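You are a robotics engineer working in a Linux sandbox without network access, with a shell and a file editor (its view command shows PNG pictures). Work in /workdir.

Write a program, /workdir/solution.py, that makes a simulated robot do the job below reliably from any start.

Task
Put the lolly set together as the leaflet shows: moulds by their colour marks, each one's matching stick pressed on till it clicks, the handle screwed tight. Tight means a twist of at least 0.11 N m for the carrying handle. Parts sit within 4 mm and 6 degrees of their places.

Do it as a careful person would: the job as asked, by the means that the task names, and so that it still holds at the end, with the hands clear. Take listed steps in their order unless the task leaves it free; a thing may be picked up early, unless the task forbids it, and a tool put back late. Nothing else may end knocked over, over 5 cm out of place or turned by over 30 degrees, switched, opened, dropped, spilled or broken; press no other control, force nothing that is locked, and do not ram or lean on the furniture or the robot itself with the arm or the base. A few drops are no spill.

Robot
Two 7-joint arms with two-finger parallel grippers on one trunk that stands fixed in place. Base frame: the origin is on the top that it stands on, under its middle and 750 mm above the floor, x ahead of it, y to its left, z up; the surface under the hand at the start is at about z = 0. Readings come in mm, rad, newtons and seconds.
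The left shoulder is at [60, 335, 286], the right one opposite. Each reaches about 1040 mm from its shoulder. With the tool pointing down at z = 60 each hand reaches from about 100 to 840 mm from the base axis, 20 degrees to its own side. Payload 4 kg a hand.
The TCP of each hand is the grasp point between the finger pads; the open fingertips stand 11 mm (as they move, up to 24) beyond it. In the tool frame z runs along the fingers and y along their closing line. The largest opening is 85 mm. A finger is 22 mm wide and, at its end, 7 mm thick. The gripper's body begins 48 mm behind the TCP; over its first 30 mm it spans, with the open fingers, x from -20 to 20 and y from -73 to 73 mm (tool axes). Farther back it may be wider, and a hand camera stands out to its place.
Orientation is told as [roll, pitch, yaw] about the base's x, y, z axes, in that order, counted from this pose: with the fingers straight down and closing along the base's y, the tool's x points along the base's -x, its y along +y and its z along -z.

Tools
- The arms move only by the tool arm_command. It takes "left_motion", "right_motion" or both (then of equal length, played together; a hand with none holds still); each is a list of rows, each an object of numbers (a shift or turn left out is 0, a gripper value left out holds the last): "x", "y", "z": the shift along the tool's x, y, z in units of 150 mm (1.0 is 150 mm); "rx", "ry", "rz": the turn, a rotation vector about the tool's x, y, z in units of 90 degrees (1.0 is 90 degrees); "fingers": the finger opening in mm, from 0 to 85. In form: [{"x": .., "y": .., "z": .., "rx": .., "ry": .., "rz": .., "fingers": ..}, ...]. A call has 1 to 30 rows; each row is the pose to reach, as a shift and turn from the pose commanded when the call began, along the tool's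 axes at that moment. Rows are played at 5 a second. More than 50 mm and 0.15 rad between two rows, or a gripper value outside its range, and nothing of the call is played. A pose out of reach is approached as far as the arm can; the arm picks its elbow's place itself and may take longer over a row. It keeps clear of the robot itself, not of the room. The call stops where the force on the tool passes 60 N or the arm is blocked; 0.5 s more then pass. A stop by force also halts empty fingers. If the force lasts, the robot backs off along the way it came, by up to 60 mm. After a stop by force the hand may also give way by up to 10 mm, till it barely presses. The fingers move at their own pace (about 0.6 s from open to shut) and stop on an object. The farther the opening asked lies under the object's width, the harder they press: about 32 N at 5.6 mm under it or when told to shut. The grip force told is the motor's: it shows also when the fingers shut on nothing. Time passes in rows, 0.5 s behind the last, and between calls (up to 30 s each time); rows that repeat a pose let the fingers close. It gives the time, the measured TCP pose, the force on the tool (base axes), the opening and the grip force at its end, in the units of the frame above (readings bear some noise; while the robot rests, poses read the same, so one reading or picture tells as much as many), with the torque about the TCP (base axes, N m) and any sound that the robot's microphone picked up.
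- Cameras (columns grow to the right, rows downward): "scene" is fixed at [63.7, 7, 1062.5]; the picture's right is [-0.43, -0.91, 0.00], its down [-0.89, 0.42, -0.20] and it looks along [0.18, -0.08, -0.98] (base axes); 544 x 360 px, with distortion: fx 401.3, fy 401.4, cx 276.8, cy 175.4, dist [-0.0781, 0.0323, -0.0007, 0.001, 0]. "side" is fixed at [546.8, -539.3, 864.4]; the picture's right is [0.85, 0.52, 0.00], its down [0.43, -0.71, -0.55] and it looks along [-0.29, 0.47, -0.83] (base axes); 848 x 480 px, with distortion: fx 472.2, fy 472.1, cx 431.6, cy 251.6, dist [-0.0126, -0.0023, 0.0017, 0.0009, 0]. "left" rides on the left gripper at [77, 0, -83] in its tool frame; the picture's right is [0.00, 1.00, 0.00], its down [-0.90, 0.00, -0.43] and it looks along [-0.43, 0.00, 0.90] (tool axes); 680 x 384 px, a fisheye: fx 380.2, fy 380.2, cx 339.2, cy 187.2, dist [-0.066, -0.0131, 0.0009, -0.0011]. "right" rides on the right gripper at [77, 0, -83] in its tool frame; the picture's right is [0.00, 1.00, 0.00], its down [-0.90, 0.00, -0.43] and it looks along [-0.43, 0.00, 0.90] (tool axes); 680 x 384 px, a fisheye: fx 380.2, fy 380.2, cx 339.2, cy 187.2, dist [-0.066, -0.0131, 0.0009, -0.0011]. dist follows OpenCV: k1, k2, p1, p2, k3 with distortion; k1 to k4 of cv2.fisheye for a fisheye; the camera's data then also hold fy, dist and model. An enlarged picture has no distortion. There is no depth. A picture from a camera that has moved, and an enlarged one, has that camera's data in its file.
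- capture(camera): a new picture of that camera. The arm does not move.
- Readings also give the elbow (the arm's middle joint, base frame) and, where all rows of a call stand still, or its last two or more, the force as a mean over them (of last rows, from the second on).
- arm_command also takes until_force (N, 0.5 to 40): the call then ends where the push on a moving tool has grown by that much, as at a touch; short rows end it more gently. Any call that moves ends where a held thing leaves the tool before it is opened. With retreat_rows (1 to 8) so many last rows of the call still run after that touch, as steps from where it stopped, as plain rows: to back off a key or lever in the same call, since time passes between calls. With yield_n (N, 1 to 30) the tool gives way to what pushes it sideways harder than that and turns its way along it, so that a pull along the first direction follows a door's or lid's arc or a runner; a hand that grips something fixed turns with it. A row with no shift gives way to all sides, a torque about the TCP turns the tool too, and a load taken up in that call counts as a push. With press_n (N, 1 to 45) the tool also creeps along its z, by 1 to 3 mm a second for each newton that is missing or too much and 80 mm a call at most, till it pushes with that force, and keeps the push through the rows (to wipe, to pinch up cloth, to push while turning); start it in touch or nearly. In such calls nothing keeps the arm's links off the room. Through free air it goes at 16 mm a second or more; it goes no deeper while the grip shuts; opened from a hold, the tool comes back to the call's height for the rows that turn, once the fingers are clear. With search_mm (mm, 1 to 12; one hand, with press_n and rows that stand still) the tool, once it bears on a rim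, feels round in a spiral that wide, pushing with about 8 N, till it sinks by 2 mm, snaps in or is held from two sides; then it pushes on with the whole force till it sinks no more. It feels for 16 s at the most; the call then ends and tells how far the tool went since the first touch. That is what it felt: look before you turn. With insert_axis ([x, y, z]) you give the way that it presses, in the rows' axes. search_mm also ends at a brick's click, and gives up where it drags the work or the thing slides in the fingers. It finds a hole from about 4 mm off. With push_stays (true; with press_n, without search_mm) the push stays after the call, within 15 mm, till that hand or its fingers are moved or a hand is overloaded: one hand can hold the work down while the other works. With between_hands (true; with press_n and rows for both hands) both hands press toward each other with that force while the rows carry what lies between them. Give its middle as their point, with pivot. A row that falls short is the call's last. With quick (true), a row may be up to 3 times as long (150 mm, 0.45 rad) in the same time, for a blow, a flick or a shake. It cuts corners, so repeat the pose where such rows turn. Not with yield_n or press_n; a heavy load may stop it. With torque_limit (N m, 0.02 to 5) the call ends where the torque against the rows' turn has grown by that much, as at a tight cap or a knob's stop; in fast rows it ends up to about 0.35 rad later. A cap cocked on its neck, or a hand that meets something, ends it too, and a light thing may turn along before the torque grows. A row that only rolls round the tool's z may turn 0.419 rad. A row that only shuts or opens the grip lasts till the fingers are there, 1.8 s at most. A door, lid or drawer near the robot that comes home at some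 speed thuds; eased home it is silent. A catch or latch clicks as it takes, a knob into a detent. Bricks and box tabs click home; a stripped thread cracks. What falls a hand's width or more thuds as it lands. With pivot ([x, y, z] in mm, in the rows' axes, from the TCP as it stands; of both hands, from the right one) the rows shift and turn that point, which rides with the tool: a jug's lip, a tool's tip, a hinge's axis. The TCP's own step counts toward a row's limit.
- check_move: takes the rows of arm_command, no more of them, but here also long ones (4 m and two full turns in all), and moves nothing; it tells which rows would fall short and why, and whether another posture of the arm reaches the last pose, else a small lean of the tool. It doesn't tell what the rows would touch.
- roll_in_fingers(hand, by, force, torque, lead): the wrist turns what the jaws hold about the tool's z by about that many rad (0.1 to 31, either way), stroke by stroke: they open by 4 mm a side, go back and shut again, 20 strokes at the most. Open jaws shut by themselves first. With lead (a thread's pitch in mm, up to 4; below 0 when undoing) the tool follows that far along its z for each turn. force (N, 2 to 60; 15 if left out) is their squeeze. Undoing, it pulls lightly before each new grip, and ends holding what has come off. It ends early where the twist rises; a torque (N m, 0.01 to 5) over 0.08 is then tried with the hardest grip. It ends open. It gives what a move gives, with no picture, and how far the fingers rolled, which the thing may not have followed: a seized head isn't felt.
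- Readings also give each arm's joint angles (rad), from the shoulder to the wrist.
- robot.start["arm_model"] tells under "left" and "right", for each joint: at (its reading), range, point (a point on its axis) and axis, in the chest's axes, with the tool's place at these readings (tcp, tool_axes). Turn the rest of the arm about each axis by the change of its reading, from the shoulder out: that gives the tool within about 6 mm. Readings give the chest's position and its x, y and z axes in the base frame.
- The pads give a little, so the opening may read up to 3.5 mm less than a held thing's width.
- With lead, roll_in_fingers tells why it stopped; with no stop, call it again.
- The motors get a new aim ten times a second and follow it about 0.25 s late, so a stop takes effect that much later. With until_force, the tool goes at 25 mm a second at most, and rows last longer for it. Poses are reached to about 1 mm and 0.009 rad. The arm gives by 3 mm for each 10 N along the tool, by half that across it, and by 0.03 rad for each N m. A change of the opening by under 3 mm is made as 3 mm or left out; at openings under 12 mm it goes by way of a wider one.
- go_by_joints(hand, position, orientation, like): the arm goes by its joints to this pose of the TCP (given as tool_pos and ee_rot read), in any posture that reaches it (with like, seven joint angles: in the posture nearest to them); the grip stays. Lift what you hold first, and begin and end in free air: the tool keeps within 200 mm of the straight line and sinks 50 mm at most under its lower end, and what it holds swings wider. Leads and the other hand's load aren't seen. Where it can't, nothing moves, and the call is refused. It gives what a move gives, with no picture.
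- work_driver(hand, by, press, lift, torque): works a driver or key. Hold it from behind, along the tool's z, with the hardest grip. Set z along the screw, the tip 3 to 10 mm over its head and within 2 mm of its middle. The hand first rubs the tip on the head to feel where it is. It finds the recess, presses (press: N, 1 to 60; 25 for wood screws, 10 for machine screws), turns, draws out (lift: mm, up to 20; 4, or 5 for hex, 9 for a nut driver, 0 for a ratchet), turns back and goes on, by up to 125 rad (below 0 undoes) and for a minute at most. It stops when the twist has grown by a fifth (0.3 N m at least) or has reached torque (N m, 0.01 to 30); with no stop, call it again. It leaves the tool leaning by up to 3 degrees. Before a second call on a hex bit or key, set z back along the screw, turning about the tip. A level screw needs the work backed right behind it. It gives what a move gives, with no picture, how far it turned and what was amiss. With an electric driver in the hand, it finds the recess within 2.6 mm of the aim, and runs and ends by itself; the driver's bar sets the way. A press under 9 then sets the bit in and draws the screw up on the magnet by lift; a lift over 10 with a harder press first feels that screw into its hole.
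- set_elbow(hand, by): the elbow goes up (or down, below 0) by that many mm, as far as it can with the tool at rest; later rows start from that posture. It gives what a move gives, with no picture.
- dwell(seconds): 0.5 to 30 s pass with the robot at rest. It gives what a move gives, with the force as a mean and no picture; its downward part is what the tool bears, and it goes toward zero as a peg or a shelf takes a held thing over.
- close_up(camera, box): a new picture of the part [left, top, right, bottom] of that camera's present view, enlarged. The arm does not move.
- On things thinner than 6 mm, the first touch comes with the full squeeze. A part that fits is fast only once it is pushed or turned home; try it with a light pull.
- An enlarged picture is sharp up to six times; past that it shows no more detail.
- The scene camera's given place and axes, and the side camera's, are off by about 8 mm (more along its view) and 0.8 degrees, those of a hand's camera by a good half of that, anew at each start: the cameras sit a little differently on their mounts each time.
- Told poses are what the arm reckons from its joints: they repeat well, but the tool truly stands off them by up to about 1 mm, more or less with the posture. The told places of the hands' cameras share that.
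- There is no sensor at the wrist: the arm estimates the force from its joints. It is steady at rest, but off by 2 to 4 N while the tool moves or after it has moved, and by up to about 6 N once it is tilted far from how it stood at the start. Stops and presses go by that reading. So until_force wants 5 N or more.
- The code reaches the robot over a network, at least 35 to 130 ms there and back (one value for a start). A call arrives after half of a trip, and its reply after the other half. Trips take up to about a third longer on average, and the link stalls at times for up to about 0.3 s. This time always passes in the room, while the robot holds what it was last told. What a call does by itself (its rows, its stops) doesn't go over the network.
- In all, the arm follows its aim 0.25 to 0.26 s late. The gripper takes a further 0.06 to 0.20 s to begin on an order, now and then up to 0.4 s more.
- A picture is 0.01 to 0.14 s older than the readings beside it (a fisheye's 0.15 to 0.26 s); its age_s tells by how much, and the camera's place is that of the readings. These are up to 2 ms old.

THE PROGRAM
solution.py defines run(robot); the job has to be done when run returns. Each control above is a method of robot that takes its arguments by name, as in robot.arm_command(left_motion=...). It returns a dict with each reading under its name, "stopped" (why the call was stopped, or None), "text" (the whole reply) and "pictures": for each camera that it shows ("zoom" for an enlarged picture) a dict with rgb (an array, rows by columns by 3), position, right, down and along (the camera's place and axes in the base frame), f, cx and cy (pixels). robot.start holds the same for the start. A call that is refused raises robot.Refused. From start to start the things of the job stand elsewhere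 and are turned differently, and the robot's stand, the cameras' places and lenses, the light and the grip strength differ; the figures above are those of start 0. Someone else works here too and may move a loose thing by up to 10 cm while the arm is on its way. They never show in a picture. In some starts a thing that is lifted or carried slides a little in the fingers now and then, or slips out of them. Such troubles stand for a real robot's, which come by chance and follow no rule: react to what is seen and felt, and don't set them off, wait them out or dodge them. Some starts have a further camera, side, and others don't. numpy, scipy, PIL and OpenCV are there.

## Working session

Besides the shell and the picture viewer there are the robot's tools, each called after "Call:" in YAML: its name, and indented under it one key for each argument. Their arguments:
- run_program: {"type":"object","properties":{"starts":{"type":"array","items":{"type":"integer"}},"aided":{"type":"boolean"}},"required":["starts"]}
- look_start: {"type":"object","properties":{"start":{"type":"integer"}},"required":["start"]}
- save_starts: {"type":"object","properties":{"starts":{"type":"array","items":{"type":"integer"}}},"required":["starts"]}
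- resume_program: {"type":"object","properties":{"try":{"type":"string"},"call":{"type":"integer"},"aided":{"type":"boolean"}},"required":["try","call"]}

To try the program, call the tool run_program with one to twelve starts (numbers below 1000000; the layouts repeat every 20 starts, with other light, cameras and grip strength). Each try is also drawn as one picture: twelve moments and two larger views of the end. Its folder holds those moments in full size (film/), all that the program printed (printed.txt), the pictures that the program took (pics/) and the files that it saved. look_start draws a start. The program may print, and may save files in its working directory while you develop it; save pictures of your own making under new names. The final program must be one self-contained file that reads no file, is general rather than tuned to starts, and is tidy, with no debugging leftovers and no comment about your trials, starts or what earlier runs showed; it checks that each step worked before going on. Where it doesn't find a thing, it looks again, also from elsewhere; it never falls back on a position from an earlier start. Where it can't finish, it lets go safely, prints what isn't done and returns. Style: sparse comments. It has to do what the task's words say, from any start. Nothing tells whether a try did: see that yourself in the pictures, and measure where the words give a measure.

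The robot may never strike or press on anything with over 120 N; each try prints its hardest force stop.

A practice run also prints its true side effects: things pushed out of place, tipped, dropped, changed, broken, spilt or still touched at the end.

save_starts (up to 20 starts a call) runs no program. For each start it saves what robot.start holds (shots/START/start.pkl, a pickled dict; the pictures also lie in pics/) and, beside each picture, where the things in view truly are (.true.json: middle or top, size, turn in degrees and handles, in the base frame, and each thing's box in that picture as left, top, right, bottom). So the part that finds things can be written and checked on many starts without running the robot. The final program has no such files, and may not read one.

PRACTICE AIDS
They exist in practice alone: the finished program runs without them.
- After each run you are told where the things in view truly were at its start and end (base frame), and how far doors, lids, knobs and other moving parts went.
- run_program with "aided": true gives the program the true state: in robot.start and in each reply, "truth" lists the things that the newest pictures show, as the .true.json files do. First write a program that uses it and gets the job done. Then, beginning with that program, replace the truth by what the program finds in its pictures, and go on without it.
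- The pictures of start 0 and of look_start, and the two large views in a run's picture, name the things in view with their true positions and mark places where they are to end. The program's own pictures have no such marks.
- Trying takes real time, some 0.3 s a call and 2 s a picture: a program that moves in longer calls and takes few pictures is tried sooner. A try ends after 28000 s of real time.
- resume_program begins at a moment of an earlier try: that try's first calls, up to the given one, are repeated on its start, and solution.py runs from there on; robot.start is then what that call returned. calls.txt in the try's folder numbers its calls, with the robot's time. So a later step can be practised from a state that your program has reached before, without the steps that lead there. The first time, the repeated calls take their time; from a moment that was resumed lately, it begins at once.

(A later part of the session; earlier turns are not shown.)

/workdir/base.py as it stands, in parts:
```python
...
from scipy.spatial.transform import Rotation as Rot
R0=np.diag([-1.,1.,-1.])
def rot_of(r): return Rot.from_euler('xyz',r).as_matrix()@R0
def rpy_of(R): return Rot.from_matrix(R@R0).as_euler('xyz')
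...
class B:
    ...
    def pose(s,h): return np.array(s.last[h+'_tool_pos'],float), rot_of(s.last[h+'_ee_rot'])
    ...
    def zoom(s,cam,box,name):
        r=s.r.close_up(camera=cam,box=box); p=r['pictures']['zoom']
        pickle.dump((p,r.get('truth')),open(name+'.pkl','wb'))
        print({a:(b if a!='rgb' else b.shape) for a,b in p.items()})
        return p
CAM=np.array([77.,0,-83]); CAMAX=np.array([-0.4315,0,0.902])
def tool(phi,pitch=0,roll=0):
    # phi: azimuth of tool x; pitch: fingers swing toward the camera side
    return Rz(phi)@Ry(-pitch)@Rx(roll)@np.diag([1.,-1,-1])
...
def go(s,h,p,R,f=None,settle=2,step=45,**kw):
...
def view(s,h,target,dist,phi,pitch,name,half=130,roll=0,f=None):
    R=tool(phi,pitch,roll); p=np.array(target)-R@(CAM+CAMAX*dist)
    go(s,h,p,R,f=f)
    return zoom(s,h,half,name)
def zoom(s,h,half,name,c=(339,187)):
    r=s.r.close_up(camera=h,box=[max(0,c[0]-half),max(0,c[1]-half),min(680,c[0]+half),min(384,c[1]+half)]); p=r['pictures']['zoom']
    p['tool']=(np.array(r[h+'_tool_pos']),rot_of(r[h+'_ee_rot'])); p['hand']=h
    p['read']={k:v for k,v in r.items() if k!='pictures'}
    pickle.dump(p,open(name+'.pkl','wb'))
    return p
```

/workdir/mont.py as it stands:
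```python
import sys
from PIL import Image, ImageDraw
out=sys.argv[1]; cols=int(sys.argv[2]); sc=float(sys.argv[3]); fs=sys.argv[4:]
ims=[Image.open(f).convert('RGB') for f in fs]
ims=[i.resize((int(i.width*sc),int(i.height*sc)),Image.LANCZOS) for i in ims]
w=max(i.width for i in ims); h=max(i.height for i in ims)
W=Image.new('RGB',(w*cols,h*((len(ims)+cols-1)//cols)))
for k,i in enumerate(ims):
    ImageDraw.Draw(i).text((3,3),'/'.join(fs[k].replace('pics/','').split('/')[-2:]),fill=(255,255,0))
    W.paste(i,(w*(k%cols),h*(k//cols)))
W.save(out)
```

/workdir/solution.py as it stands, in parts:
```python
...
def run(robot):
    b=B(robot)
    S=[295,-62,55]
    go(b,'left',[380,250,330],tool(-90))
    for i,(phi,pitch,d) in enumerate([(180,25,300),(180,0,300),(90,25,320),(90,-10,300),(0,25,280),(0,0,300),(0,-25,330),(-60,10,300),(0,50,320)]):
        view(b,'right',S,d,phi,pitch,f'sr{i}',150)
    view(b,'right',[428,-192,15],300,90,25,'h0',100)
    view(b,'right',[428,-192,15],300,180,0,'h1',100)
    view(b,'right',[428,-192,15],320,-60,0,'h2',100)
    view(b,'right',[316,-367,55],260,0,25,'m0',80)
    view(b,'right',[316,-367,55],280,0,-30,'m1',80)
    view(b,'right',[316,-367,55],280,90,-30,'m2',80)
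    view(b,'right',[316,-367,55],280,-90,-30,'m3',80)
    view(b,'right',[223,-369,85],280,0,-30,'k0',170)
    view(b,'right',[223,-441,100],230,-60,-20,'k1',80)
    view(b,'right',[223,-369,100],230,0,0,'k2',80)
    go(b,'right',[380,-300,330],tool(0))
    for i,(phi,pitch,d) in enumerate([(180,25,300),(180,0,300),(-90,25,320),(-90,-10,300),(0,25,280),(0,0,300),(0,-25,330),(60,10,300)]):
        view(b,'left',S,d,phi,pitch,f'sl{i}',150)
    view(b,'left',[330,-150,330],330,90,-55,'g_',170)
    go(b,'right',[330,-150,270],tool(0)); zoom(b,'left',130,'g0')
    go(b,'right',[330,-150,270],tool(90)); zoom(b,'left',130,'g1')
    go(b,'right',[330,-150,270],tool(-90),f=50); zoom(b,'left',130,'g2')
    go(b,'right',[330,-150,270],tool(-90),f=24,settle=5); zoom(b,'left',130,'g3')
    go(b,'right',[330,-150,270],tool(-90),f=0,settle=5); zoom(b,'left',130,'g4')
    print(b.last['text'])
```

Call:
run_program:
  starts: [0]
  aided: true

```text
start 0: the program crashed; ended at 6 s after 3 calls; force stops 0; side effects: none; picture: runs/003_start0/film.png
truly, at the start (base frame, mm): lolly stand middle [295.0, -62.0, 35.0], turned -90.0 degrees; red lolly mould middle [316.0, -367.0, 53.0], turned -89.0 degrees; orange lolly mould middle [395.0, -423.0, 53.0], turned -33.0 degrees; yellow lolly mould middle [385.0, 278.0, 53.0], turned -163.0 degrees; green lolly mould middle [374.0, 150.0, 53.0], turned 96.0 degrees; blue lolly mould middle [299.0, -210.0, 37.0], turned 1.0 degrees; purple lolly mould middle [321.0, 255.0, 53.0], turned -89.0 degrees; red lolly stick middle [229.0, 181.0, 75.0], turned -89.0 degrees; orange lolly stick middle [228.0, 253.0, 75.0], turned -89.0 degrees; yellow lolly stick middle [223.0, -369.0, 75.0], turned -89.0 degrees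; green lolly stick middle [224.0, -441.0, 75.0], turned -89.0 degrees; blue lolly stick middle [227.0, 325.0, 75.0], turned -89.0 degrees; purple lolly stick middle [222.0, -297.0, 75.0], turned -89.0 degrees; carrying handle middle [428.0, -192.0, 15.0], turned 91.0 degrees; lid middle [550.0, 240.0, 201.0], turned -78.0 degrees; almond drink carton middle [550.0, 240.0, 102.0], turned -78.0 degrees
truly, at the end (base frame, mm): lolly stand middle [295.0, -62.0, 35.0], turned -90.0 degrees; red lolly mould middle [316.0, -367.0, 53.0], turned -89.0 degrees; orange lolly mould middle [395.0, -423.0, 53.0], turned -33.0 degrees; yellow lolly mould middle [385.0, 278.0, 53.0], turned -163.0 degrees; green lolly mould middle [374.0, 150.0, 53.0], turned 96.0 degrees; blue lolly mould middle [299.0, -210.0, 37.0], turned 1.0 degrees; purple lolly mould middle [321.0, 255.0, 53.0], turned -89.0 degrees; red lolly stick middle [229.0, 181.0, 75.0], turned -89.0 degrees; orange lolly stick middle [228.0, 253.0, 75.0], turned -89.0 degrees; yellow lolly stick middle [223.0, -369.0, 75.0], turned -89.0 degrees; green lolly stick middle [224.0, -441.0, 75.0], turned -89.0 degrees; blue lolly stick middle [227.0, 325.0, 75.0], turned -89.0 degrees; purple lolly stick middle [222.0, -297.0, 75.0], turned -89.0 degrees; carrying handle middle [428.0, -192.0, 15.0], turned 91.0 degrees; lid middle [550.0, 240.0, 201.0], turned -78.0 degrees; almond drink carton middle [550.0, 240.0, 102.0], turned -78.0 degrees
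left [380. 250. 330.] err [ 0.1 -0.1  0.5] None [-0.106, 0.066, -0.372, 1.721, 0.024, 1.356, 1.302] [84.9, 338.3, 706.0]
right [326.7 -62.  247.2] err [0.2 0.1 0.5] None [3.018, -0.792, 1.873, 1.55, 0.361, 1.536, 1.97] [355.1, -353.1, 586.1]
Traceback (most recent call last):
  File "solution.py", line 88, in run
    view(b,'right',S,d,phi,pitch,f'sr{i}',150)
    ~~~~^^^^^^^^^^^^^^^^^^^^^^^^^^^^^^^^^^^^^^
  File "solution.py", line 76, in view
    return zoom(s,h,half,name)
  File "solution.py", line 79, in zoom
    p['tool']=(np.array(r[h+'_tool_pos']),rot_of(r[h+'_ee_rot'])); p['hand']=h
                        ~^^^^^^^^^^^^^^^
KeyError: 'right_tool_pos'
```

```bash
cd /workdir; python3 - <<'E'
s=open('solution.py').read(); b=open('base.py').read()
def fix(t):
    t=t.replace("p['tool']=(np.array(r[h+'_tool_pos']),rot_of(r[h+'_ee_rot']))","p['tool']=s.pose(h)").replace("for k,v in r.items() if k!='pictures'}","for k,v in {**s.last,**r}.items() if k!='pictures'}")
    t=t.replace("R0=np.diag","_log=open('log.txt','w',buffering=1)\ndef print(*a): _log.write(' '.join(map(str,a))+'\\n')\nR0=np.diag")
    return t
s=fix(s).replace("    S=[295,-62,55]\n","""    S=[295,-62,55]
    b.last=robot.go_by_joints(hand='right',position=[380,-250,360],orientation=rpy_of(tool(90)).tolist(),like=[0,0.2,-0.3,1.6,0,1.4,1.2]); print(b.last['text'])
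""")
open('solution.py','w').write(s); open('base.py','w').write(fix(b))
E
```

```text
(no output)
```

Call:
run_program:
  starts: [0]
  aided: true

```text
start 0: the program ran to its end; ended at 127 s after 73 calls; force stops 0; side effects: none; picture: runs/004_start0/film.png
truly, at the start (base frame, mm): lolly stand middle [295.0, -62.0, 35.0], turned -90.0 degrees; red lolly mould middle [316.0, -367.0, 53.0], turned -89.0 degrees; orange lolly mould middle [395.0, -423.0, 53.0], turned -33.0 degrees; yellow lolly mould middle [385.0, 278.0, 53.0], turned -163.0 degrees; green lolly mould middle [374.0, 150.0, 53.0], turned 96.0 degrees; blue lolly mould middle [299.0, -210.0, 37.0], turned 1.0 degrees; purple lolly mould middle [321.0, 255.0, 53.0], turned -89.0 degrees; red lolly stick middle [229.0, 181.0, 75.0], turned -89.0 degrees; orange lolly stick middle [228.0, 253.0, 75.0], turned -89.0 degrees; yellow lolly stick middle [223.0, -369.0, 75.0], turned -89.0 degrees; green lolly stick middle [224.0, -441.0, 75.0], turned -89.0 degrees; blue lolly stick middle [227.0, 325.0, 75.0], turned -89.0 degrees; purple lolly stick middle [222.0, -297.0, 75.0], turned -89.0 degrees; carrying handle middle [428.0, -192.0, 15.0], turned 91.0 degrees; lid middle [550.0, 240.0, 201.0], turned -78.0 degrees; almond drink carton middle [550.0, 240.0, 102.0], turned -78.0 degrees
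truly, at the end (base frame, mm): lolly stand middle [295.0, -62.0, 35.0], turned -90.0 degrees; red lolly mould middle [316.0, -367.0, 53.0], turned -89.0 degrees; orange lolly mould middle [395.0, -423.0, 53.0], turned -33.0 degrees; yellow lolly mould middle [385.0, 278.0, 53.0], turned -163.0 degrees; green lolly mould middle [374.0, 150.0, 53.0], turned 96.0 degrees; blue lolly mould middle [299.0, -210.0, 37.0], turned 1.0 degrees; purple lolly mould middle [321.0, 255.0, 53.0], turned -89.0 degrees; red lolly stick middle [229.0, 181.0, 75.0], turned -89.0 degrees; orange lolly stick middle [228.0, 253.0, 75.0], turned -89.0 degrees; yellow lolly stick middle [223.0, -369.0, 75.0], turned -89.0 degrees; green lolly stick middle [224.0, -441.0, 75.0], turned -89.0 degrees; blue lolly stick middle [227.0, 325.0, 75.0], turned -89.0 degrees; purple lolly stick middle [222.0, -297.0, 75.0], turned -89.0 degrees; carrying handle middle [428.0, -192.0, 15.0], turned 91.0 degrees; lolly leaflet middle [580.0, -50.0, 133.0], turned -90.0 degrees; drying board middle [308.0, -368.0, 38.0], turned -89.0 degrees
```

```bash
cd /workdir; grep -E "^(left|right) \[" runs/004_start0/log.txt; cat > pk2png.py <<'E'
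import sys,pickle,glob,os
from PIL import Image
d=sys.argv[1]
for f in glob.glob(d+'/*.pkl'):
    p=pickle.load(open(f,'rb'))
    if isinstance(p,dict) and 'rgb' in p: Image.fromarray(p['rgb']).save(f[:-4]+'.png')
E
python3 pk2png.py runs/004_start0; P=runs/004_start0; python3 mont.py pics/m.png 3 0.75 $P/g{_,0,1,2,3,4}.png;  python3 mont.py pics/m2.png 4 0.6 $P/{h0,h1,h2,m0,m1,m2,m3,sr6}.png; python3 mont.py pics/m3.png 3 0.8 $P/k{0,1,2}.png
```

```text
left [380. 250. 330.] err [-0.3  0.4  0.4] None [-0.106, 0.07, -0.372, 1.717, 0.026, 1.363, 1.299] [85.9, 339.0, 706.0]
right [326.7 -62.  247.2] err [-0.2  0.3  0.2] None [0.173, 0.571, -0.679, 1.51, 0.033, 1.473, 2.318] [282.2, -297.9, 642.2]
right [242.6 -62.  242.6] err [0.2 0.4 0.3] None [0.328, 0.182, -0.738, 1.934, 0.136, 1.082, 2.019] [130.0, -313.9, 700.0]
right [295.  -93.5 267.2] err [-0.4 -0.5 -0.2] None [-0.017, -0.028, -0.422, 2.126, -0.52, 0.925, 1.454] [46.0, -336.1, 706.0]
right [295.   22.2 230.6] err [0.2 0.6 0.3] None [0.789, 0.48, -0.389, 1.538, 0.257, 1.321, 0.333] [200.1, -198.2, 659.9]
right [263.1 -62.  227.2] err [-0.6 -0.2  0.6] None [1.161, 0.079, -0.148, 2.168, 0.579, 0.86, -1.682] [78.0, -302.1, 704.9]
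right [347.4 -62.  242.6] err [ 0.4 -0.4 -0.6] None [0.6, 0.281, -0.188, 1.756, 0.061, 1.115, -0.81] [158.1, -268.9, 691.1]
right [445.  -62.  221.9] err [ 0.1  0.1 -0.2] None [0.393, 0.744, -0.173, 1.143, -0.103, 1.639, -0.527] [325.1, -226.0, 595.9]
right [304.5 -78.5 248.9] err [ 0.4 -0.4  0.3] None [0.976, 0.209, 0.049, 1.834, 0.164, 1.168, -2.046] [114.1, -259.9, 697.0]
right [176.7 -62.  234. ] err [-0.5  0.4  0.2] None [2.037, 0.274, 0.058, 2.255, 0.834, 1.204, -2.532] [14.0, -226.0, 690.8]
right [ 428.  -223.7  207.2] err [ 0.7 -0.9  0.4] None [2.192, -1.162, 1.286, 1.979, 0.888, 1.262, 0.482] [290.9, -636.1, 458.1]
right [ 375.6 -192.   202.6] err [-0.4  0.4  0.1] None [2.644, -1.131, 1.201, 2.009, 1.014, 1.689, 1.51] [397.0, -502.0, 470.2]
right [ 458.5 -244.9  220.6] err [ 0.7 -0.5 -0.3] None [2.627, -0.459, 2.183, 1.785, 0.417, 1.117, -1.632] [226.0, -406.0, 664.8]
right [ 283.9 -367.   207.2] err [22.5 15.4  1.6] None [1.089, -0.517, 0.768, 2.531, 0.721, 0.74, -0.944] [-28.0, -514.1, 654.1]
right [ 438.7 -367.   179.9] err [0.4 0.2 0.1] None [2.506, -0.915, 2.098, 1.459, 0.571, 1.702, -0.485] [335.1, -514.3, 546.9]
right [ 316.  -244.3  179.9] err [0.  0.2 0.5] None [2.962, -0.766, 1.754, 2.098, 0.841, 1.597, -0.084] [344.9, -369.1, 592.9]
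right [ 316.  -489.7  179.9] err [-0.1  0.3 -0.6] None [1.456, -0.752, 1.948, 1.927, 0.253, 1.196, -1.19] [41.0, -613.2, 597.3]
right [ 345.7 -369.   209.9] err [0.2 0.6 0.2] None [2.26, -0.873, 1.785, 1.759, 0.56, 1.698, -0.674] [272.0, -567.0, 561.0]
right [ 254.7 -496.   209.3] err [ 0.2 -0.5  0.2] None [1.354, -0.649, 1.716, 1.995, 0.419, 1.354, -0.892] [19.0, -575.9, 625.1]
right [ 245.2 -369.   224.5] err [-0.7 -0.4 -0.9] None [1.309, -0.569, 0.953, 2.337, 0.49, 1.206, -0.627] [10.0, -547.0, 642.9]
right [ 380. -300.  330.] err [0.9 0.1 0.5] None [1.859, -0.297, 1.468, 1.775, 0.3, 1.407, -0.445] [104.2, -439.1, 690.2]
left [326.7 -62.  247.2] err [ 0.2 -0.2 -0.4] None [0.405, 0.782, -0.787, 1.19, 0.147, 1.559, 2.04] [332.1, 221.0, 587.0]
left [242.6 -62.  242.6] err [-0.1 -0.   0.9] None [0.613, 0.454, -0.757, 1.623, 0.325, 1.19, 1.707] [211.8, 232.1, 666.0]
left [295.  -30.5 267.2] err [-0.4  0.1 -0.4] None [0.293, 0.169, -0.555, 1.941, -0.29, 0.754, 0.929] [126.2, 317.0, 700.9]
left [ 295.  -146.2  230.6] err [ 0.6 -0.2  0.5] None [1.035, 0.724, -0.243, 1.08, 0.218, 1.52, 0.307] [206.0, 94.0, 601.9]
left [263.1 -62.  227.2] err [0.  0.1 0. ] None [1.538, 0.328, 0.202, 1.84, 0.45, 0.925, -1.609] [70.1, 192.9, 684.1]
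left [347.4 -62.  242.6] err [0.6 0.  0.3] None [0.956, 0.475, 0.033, 1.447, -0.014, 1.225, -0.927] [174.9, 175.9, 659.8]
left [445.  -62.  221.9] err [-0.6 -0.2 -0.1] None [0.641, 0.923, -0.031, 0.764, -0.239, 1.798, -0.674] [332.0, 134.1, 540.0]
left [304.5 -45.5 248.9] err [-0.2  0.1  0.4] None [1.3, 0.447, 0.319, 1.501, 0.017, 1.292, -2.059] [114.0, 153.9, 664.1]
left [330.   63.3 399.6] err [0.4 0.2 0.2] None [0.787, -0.075, 0.703, 2.051, -0.977, 1.25, -1.272] [46.0, 354.0, 706.0]
right [ 330. -150.  270.] err [ 0.4  0.8 -0.1] None [2.538, -0.225, 1.789, 1.92, 0.237, 1.183, -0.834] [140.1, -368.8, 697.0]
right [ 330. -150.  270.] err [ 0.4 -0.4  0.7] None [2.545, -0.618, 1.379, 1.923, 0.614, 1.384, 0.232] [263.0, -455.8, 631.9]
right [ 330. -150.  270.] err [ 0.  -0.6  0. ] None [2.712, -0.117, 2.091, 1.925, 0.11, 1.155, -2.229] [105.9, -334.9, 703.9]
right [ 330. -150.  270.] err [0.5 0.4 0. ] None [2.704, -0.138, 2.056, 1.918, 0.134, 1.166, -2.264] [113.0, -338.9, 702.9]
right [ 330. -150.  270.] err [ 0.3 -0.1  0. ] None [2.686, -0.126, 2.054, 1.925, 0.119, 1.155, -2.251] [108.0, -337.0, 704.0]
```

View /workdir/pics/m.png

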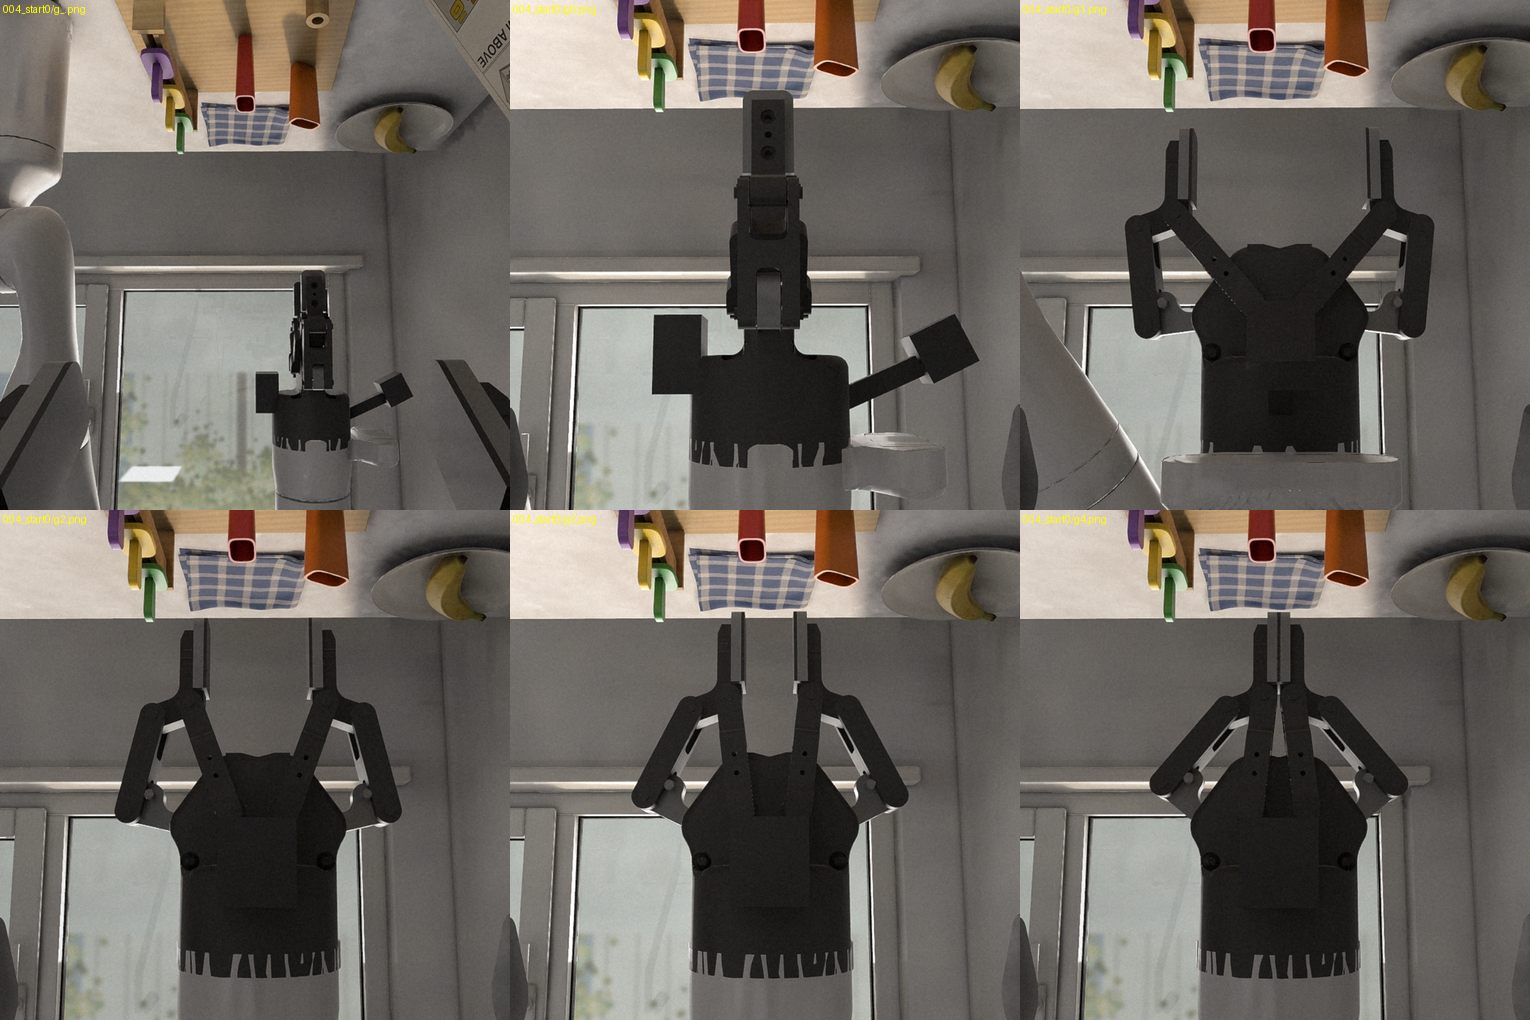

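View /workdir/pics/m2.png

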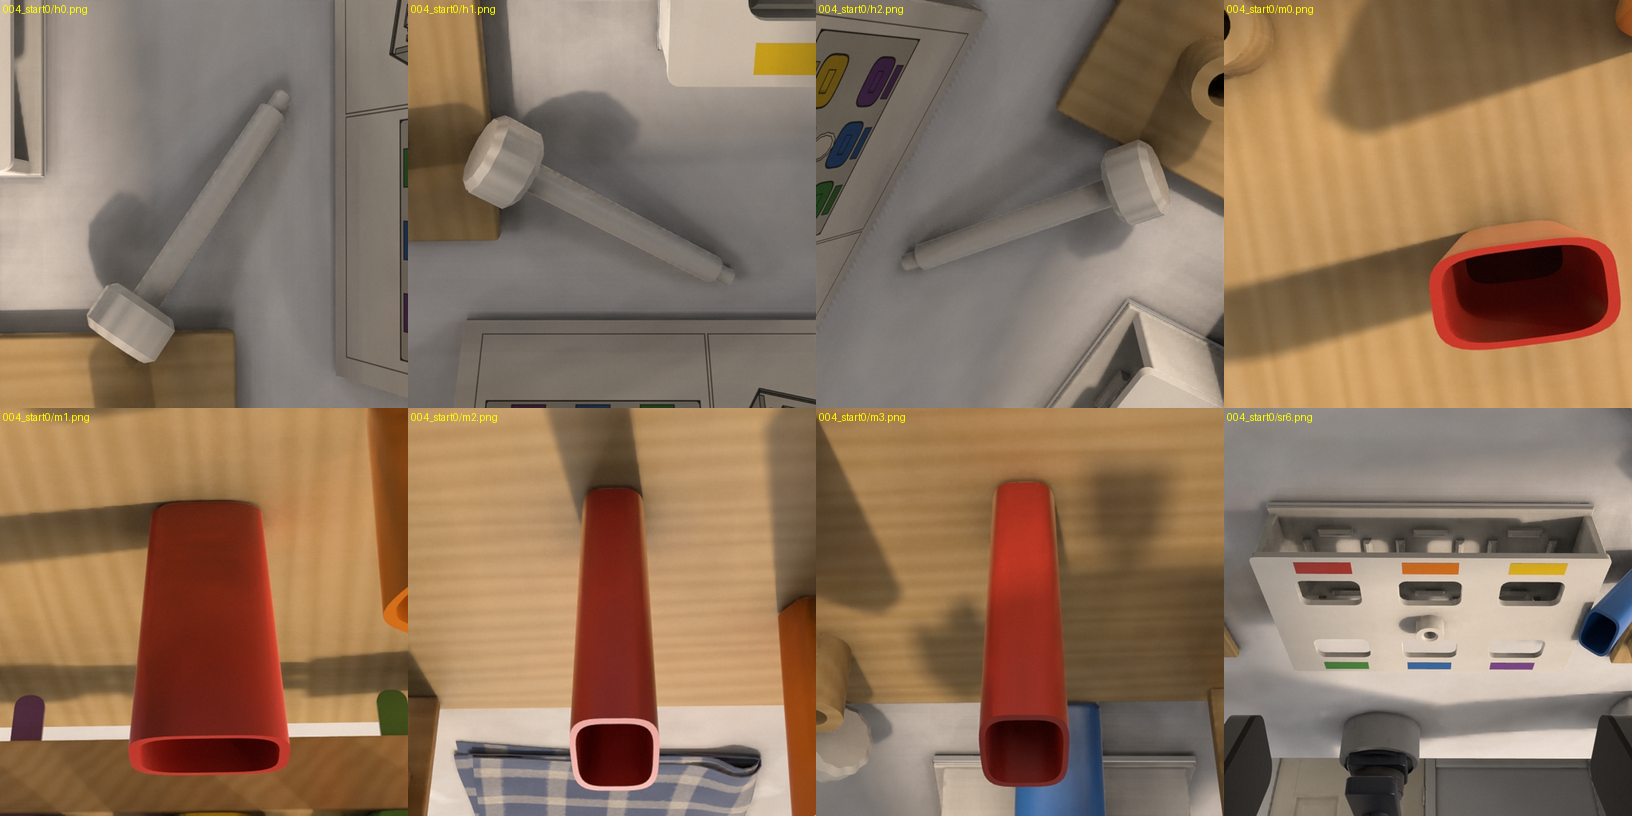

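View /workdir/pics/m3.png

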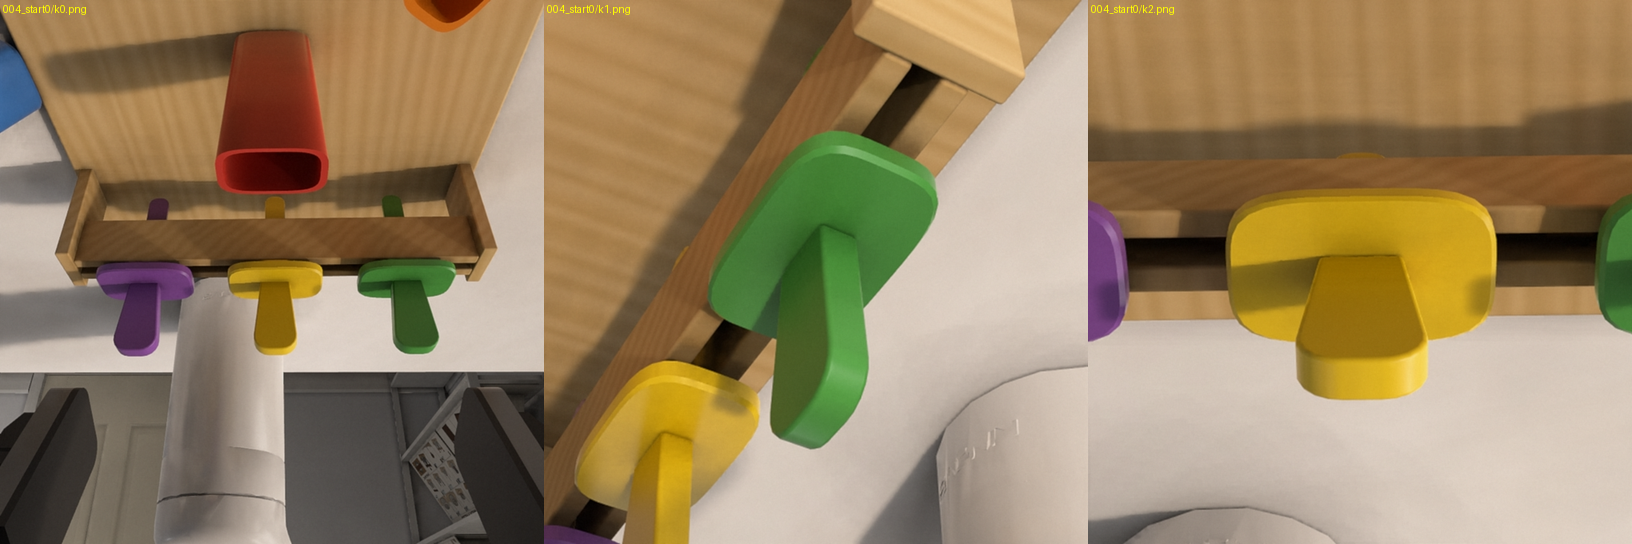

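```bash
cd /workdir; cat > ba.py <<'E'
import numpy as np, cv2, pickle, glob
from scipy.spatial.transform import Rotation as Rot
from scipy.optimize import least_squares
from scipy.ndimage import map_coordinates
D='runs/004_start0/'
def load(n): return pickle.load(open(D+n+'.pkl','rb'))
def cam(p,c=np.zeros(6)):
    A=np.array([p['right'],p['down'],p['along']]).T
    u,_,v=np.linalg.svd(A); A=u@v
    return p['position']+A@c[:3],A@Rot.from_rotvec(c[3:]).as_matrix()
def proj(p,X,c=np.zeros(6)):
    o,A=cam(p,c); Y=(X-o)@A
    return Y[...,:2]/Y[...,2:]*p['f']+[p['cx'],p['cy']]
def marks(g):
    x,y,a,z,pitch,off,w,h=g
    out=[]
    for r in(1,-1):
        for c in(1,0,-1):
            for dx,dy in((1,1),(1,-1),(-1,-1),(-1,1)):
                out.append([r*off+dx*h/2,c*pitch+dy*w/2,z])
    return Rot.from_euler('z',a).apply(out)+[x,y,0]
def quad(p,guess):
    rgb=p['rgb'].astype(float); sat=(rgb.max(2)-rgb.min(2))/(rgb.max(2)+1)
    n,l,st,ce=cv2.connectedComponentsWithStats((sat>0.38).astype('u1'))
    ar=cv2.contourArea(guess.astype('f4'))
    d=np.linalg.norm(ce-guess.mean(0),axis=1)+1000*(abs(st[:,4]/ar-1)>0.25); k=d.argmin()
    if d[k]>30: return None
    q=guess+ce[k]-guess.mean(0)
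    for it in range(3):
        L=[]
        for i in range(4):
            a,b=q[i],q[(i+1)%4]; t=(b-a)/np.linalg.norm(b-a); nn=np.array([t[1],-t[0]])
            P=a+(b-a)*np.linspace(.2,.8,15)[:,None]; s=np.linspace(-4,4,33)
            XY=P[:,None]+s[None,:,None]*nn
            v=np.stack([map_coordinates(rgb[...,c],[XY[...,1],XY[...,0]],order=1) for c in range(3)],-1)
            a0,a1=v[:,:3].mean((0,1)),v[:,-3:].mean((0,1)); u=(v-a0)@(a1-a0)/((a1-a0)@(a1-a0))
            off=4-np.trapezoid(u,s,axis=1); E=P+off[:,None]*nn
            m=E.mean(0); nv=np.linalg.svd(E-m)[2][1]; L.append([*nv,-nv@m])
        q=np.array([np.cross(L[i-1],L[i]) for i in range(4)]); q=q[:,:2]/q[:,2:]
    return q
if __name__=='__main__':
    g0=np.array([295,-62,0,55,68,56,36,10.])
    obs=[]
    for n in [f'sr{i}' for i in range(9)]+[f'sl{i}' for i in range(8)]:
        p=load(n); G=proj(p,marks(g0)).reshape(6,4,2)
        Q=np.array([q if (q:=quad(p,g)) is not None else np.full((4,2),np.nan) for g in G]).reshape(24,2)
        obs.append((n,p,Q))
    N=len(obs)
    def res(x,show=False):
        r=[]
        for i,(n,p,Q) in enumerate(obs):
            c=x[8:14] if n[1]=='r' else x[14:20]; e=x[22+6*i:28+6*i]
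            d=proj(p,marks(x[:8]),c+e)-Q
            d=d+(Q-[p['cx'],p['cy']])*x[20]
            if show: print(n,p['f'],np.isfinite(d[:,0]).sum(),np.sqrt(np.nanmean(d**2)).round(2),e[:3].round(2),np.degrees(e[3:]).round(3))
            r+=[np.nan_to_num(d).ravel()/0.15,e[:3]/0.4,e[3:]/0.001]
        return np.concatenate(r+[x[20:22]/0.003])
    s=least_squares(res,np.r_[g0,np.zeros(14+6*N)],loss='soft_l1',x_scale='jac'); x=s.x; res(x,True)
    print(x[:8].round(3)); print(x[8:11].round(2),np.degrees(x[11:14]).round(2)); print(x[14:17].round(2),np.degrees(x[17:20]).round(2),x[20])
    pickle.dump({'right':x[8:14],'left':x[14:20],'g':x[:8],'e':{n:x[22+6*i:28+6*i] for i,(n,_,_) in enumerate(obs)}},open('cal0.pkl','wb'))
E
time python3 ba.py
```

```text
sr0 748.6 24 0.25 [-0.3   0.04 -0.18] [ 0.017 -0.01  -0.054]
sr1 748.6 24 0.23 [-0.72 -0.08  0.01] [ 0.06 -0.05  0.07]
sr2 748.6 24 0.25 [-0.04  0.37 -0.02] [-0.031 -0.014  0.052]
sr3 748.6 20 0.44 [-0.08  0.06  0.25] [-0.027  0.003 -0.01 ]
sr4 748.6 24 0.25 [0.3  0.06 0.02] [ 0.008  0.011 -0.002]
sr5 748.6 24 0.26 [ 0.32 -0.35  0.06] [-0.068  0.04   0.021]
sr6 748.6 24 0.26 [ 0.04  0.01 -0.05] [-0.036  0.01  -0.029]
sr7 748.6 24 0.24 [-0.06 -0.21 -0.08] [ 0.029 -0.01   0.013]
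sr8 748.6 24 0.23 [0.32 0.07 0.02] [ 0.044  0.015 -0.048]
sl0 748.6 24 0.48 [ 0.21 -0.1  -0.11] [0.081 0.127 0.145]
sl1 748.6 24 0.46 [0.76 0.2  0.25] [-0.036  0.102  0.098]
sl2 748.6 24 0.5 [0.55 0.37 0.02] [-0.008  0.061  0.022]
sl3 748.6 24 0.48 [ 0.04 -0.11  0.48] [-0.135  0.039  0.009]
sl4 748.6 24 0.47 [-0.11 -0.12 -0.35] [ 0.121 -0.111 -0.032]
sl5 748.6 24 0.46 [-0.46 -0.22  0.11] [-0.032 -0.161 -0.028]
sl6 748.6 24 0.55 [-0.45  0.47 -0.08] [-0.041 -0.079 -0.065]
sl7 748.6 24 0.53 [-0.23 -0.3  -0.23] [ 0.171 -0.028 -0.047]
[ 2.96109e+02 -6.22750e+01 -3.00000e-03  5.73800e+01  6.77490e+01
  5.57840e+01  3.57940e+01  9.91200e+00]
[-0.51 -4.22  1.68] [ 0.29 -0.02  0.05]
[ 0.71 -4.02  0.41] [ 0.17 -0.17  0.35] 0.0013558082847814645
real	0m14.185s
user	0m17.350s
sys	0m0.332s
```

```bash
cd /workdir; cat > ba2.py <<'E'
from ba import *
C=pickle.load(open('cal0.pkl','rb'))
np.set_printoptions(suppress=True,linewidth=200)
for n in ['sl0','sl4','sr0']:
    p=load(n); c=C[p['hand']]+C['e'][n]; G=proj(p,marks(C['g']),c).reshape(6,4,2)
    print(n); print(np.array([quad(p,g)-g for g in G]).round(1).reshape(6,8))
from PIL import Image
ims=[]
for n in ['sl0','sr0']:
    p=load(n); c=C[p['hand']]+C['e'][n]; G=proj(p,marks(C['g']),c).reshape(6,4,2)
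    for k in (0,4):
        u,v=G[k].mean(0).astype(int); ims.append(cv2.resize(p['rgb'][v-25:v+25,u-60:u+60],None,fx=5,fy=5,interpolation=cv2.INTER_NEAREST))
Image.fromarray(np.vstack([np.hstack(ims[:2]),np.hstack(ims[2:])])).save('pics/m.png')
E
python3 ba2.py
```

```text
sl0
[[ 0.2  0.6  0.6 -0.1 -0.2  0.1  0.6  0.2]
 [-0.6  0.6 -0.  -0.2  0.2  2.   1.  -1.6]
 [-0.2  0.3 -0.5  0.2 -0.2  0.5 -0.5  0.1]
 [ 0.3  0.4  0.1 -0.9  0.1  0.4  0.1 -0.9]
 [ 0.1 -0.1 -0.1 -0.2  0.  -0.2  0.1 -0.2]
 [ 0.  -0.1 -0.3 -0.2 -0.3 -0.1 -0.2 -0.3]]
sl4
[[-0.3 -0.6 -0.5  0.3  0.2 -0.1 -0.2 -0.2]
 [ 0.8 -0.5  0.   0.1  0.1 -2.  -1.   1.7]
 [ 0.  -0.3  0.4 -0.1  0.1 -0.4  0.2 -0.1]
 [-0.4 -0.4 -0.1  0.6 -0.1 -0.2 -0.3  0.8]
 [-0.   0.2 -0.1  0.2  0.1  0.2 -0.1  0.2]
 [ 0.1  0.2  0.5  0.1  0.4  0.4  0.1  0.3]]
sr0
[[ 0.5  0.6  0.1 -0.3  0.4  0.6  0.1 -0. ]
 [ 0.1  0.4 -0.1 -0.2  0.1  0.3 -0.3  0.2]
 [-0.   0.3 -0.4 -0.1 -0.2  0.3 -0.5  0.3]
 [ 0.2  0.3  0.2 -0.7  0.2  0.4  0.2 -0.7]
 [ 0.  -0.4  0.1 -0.2  0.1 -0.  -0.2 -0.2]
 [-0.3 -0.1 -0.2 -0.4 -0.4 -0.3  0.1 -0.2]]
```

View /workdir/pics/m.png

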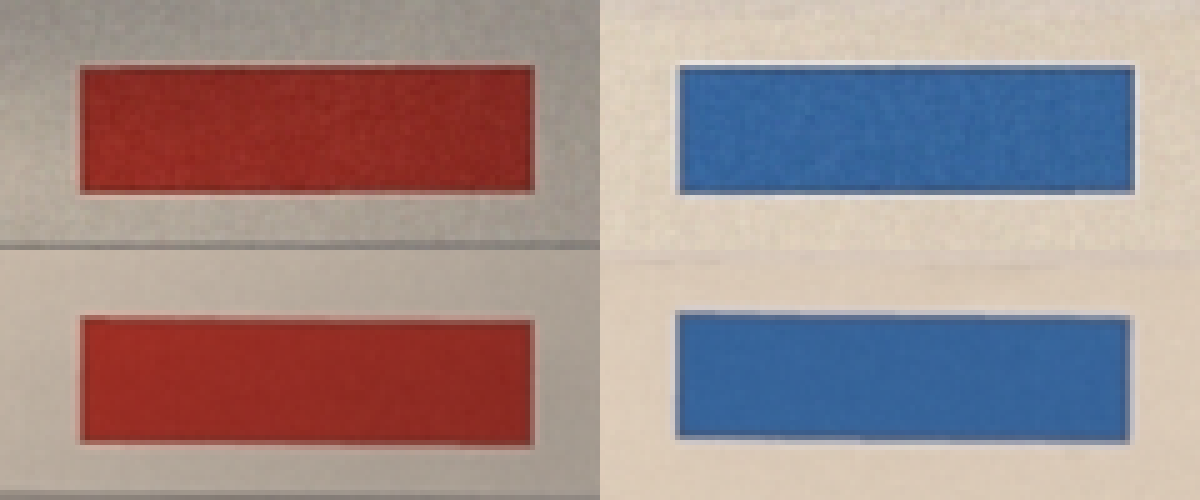

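```bash
cd /workdir; df -h . | tail -1; cat base.py > solution.py; cat >> solution.py <<'E'
def run(robot):
    b=B(robot)
    S=[t for t in robot.start['truth'] if t['name']=='lolly stand'][0]['centre']; S=[S[0],S[1],56]
    for h in('left','right'):
        p,R=b.pose(h); go(b,h,[380,300 if h=='left' else -300,440],R,settle=0)
    for h,ys in(('left',[60,170,280,390,500]),('right',[-50,-165,-280,-395,-510])):
        for i,y in enumerate(ys):
            R=tool(0,12); x=(330,430)[(i+(h=='left'))%2]
            go(b,h,np.array([x,y,530])-R@CAM,R)
            zoom(b,h,230,f'v{h[0]}{i}',c=(339,60))
    for h,sg in(('left',-1),('right',1)):
        for i,(phi,pitch,d) in enumerate([(0,0,280),(90,0,280),(180,0,280),(90,25,300)]):
            view(b,h,S,d,phi*sg,pitch,f's{h[0]}{i}',160)
        go(b,h,[380,-sg*330,380],tool(0))
E
```

```text
/dev/vda        252G  1.6G   80G   2% /
```

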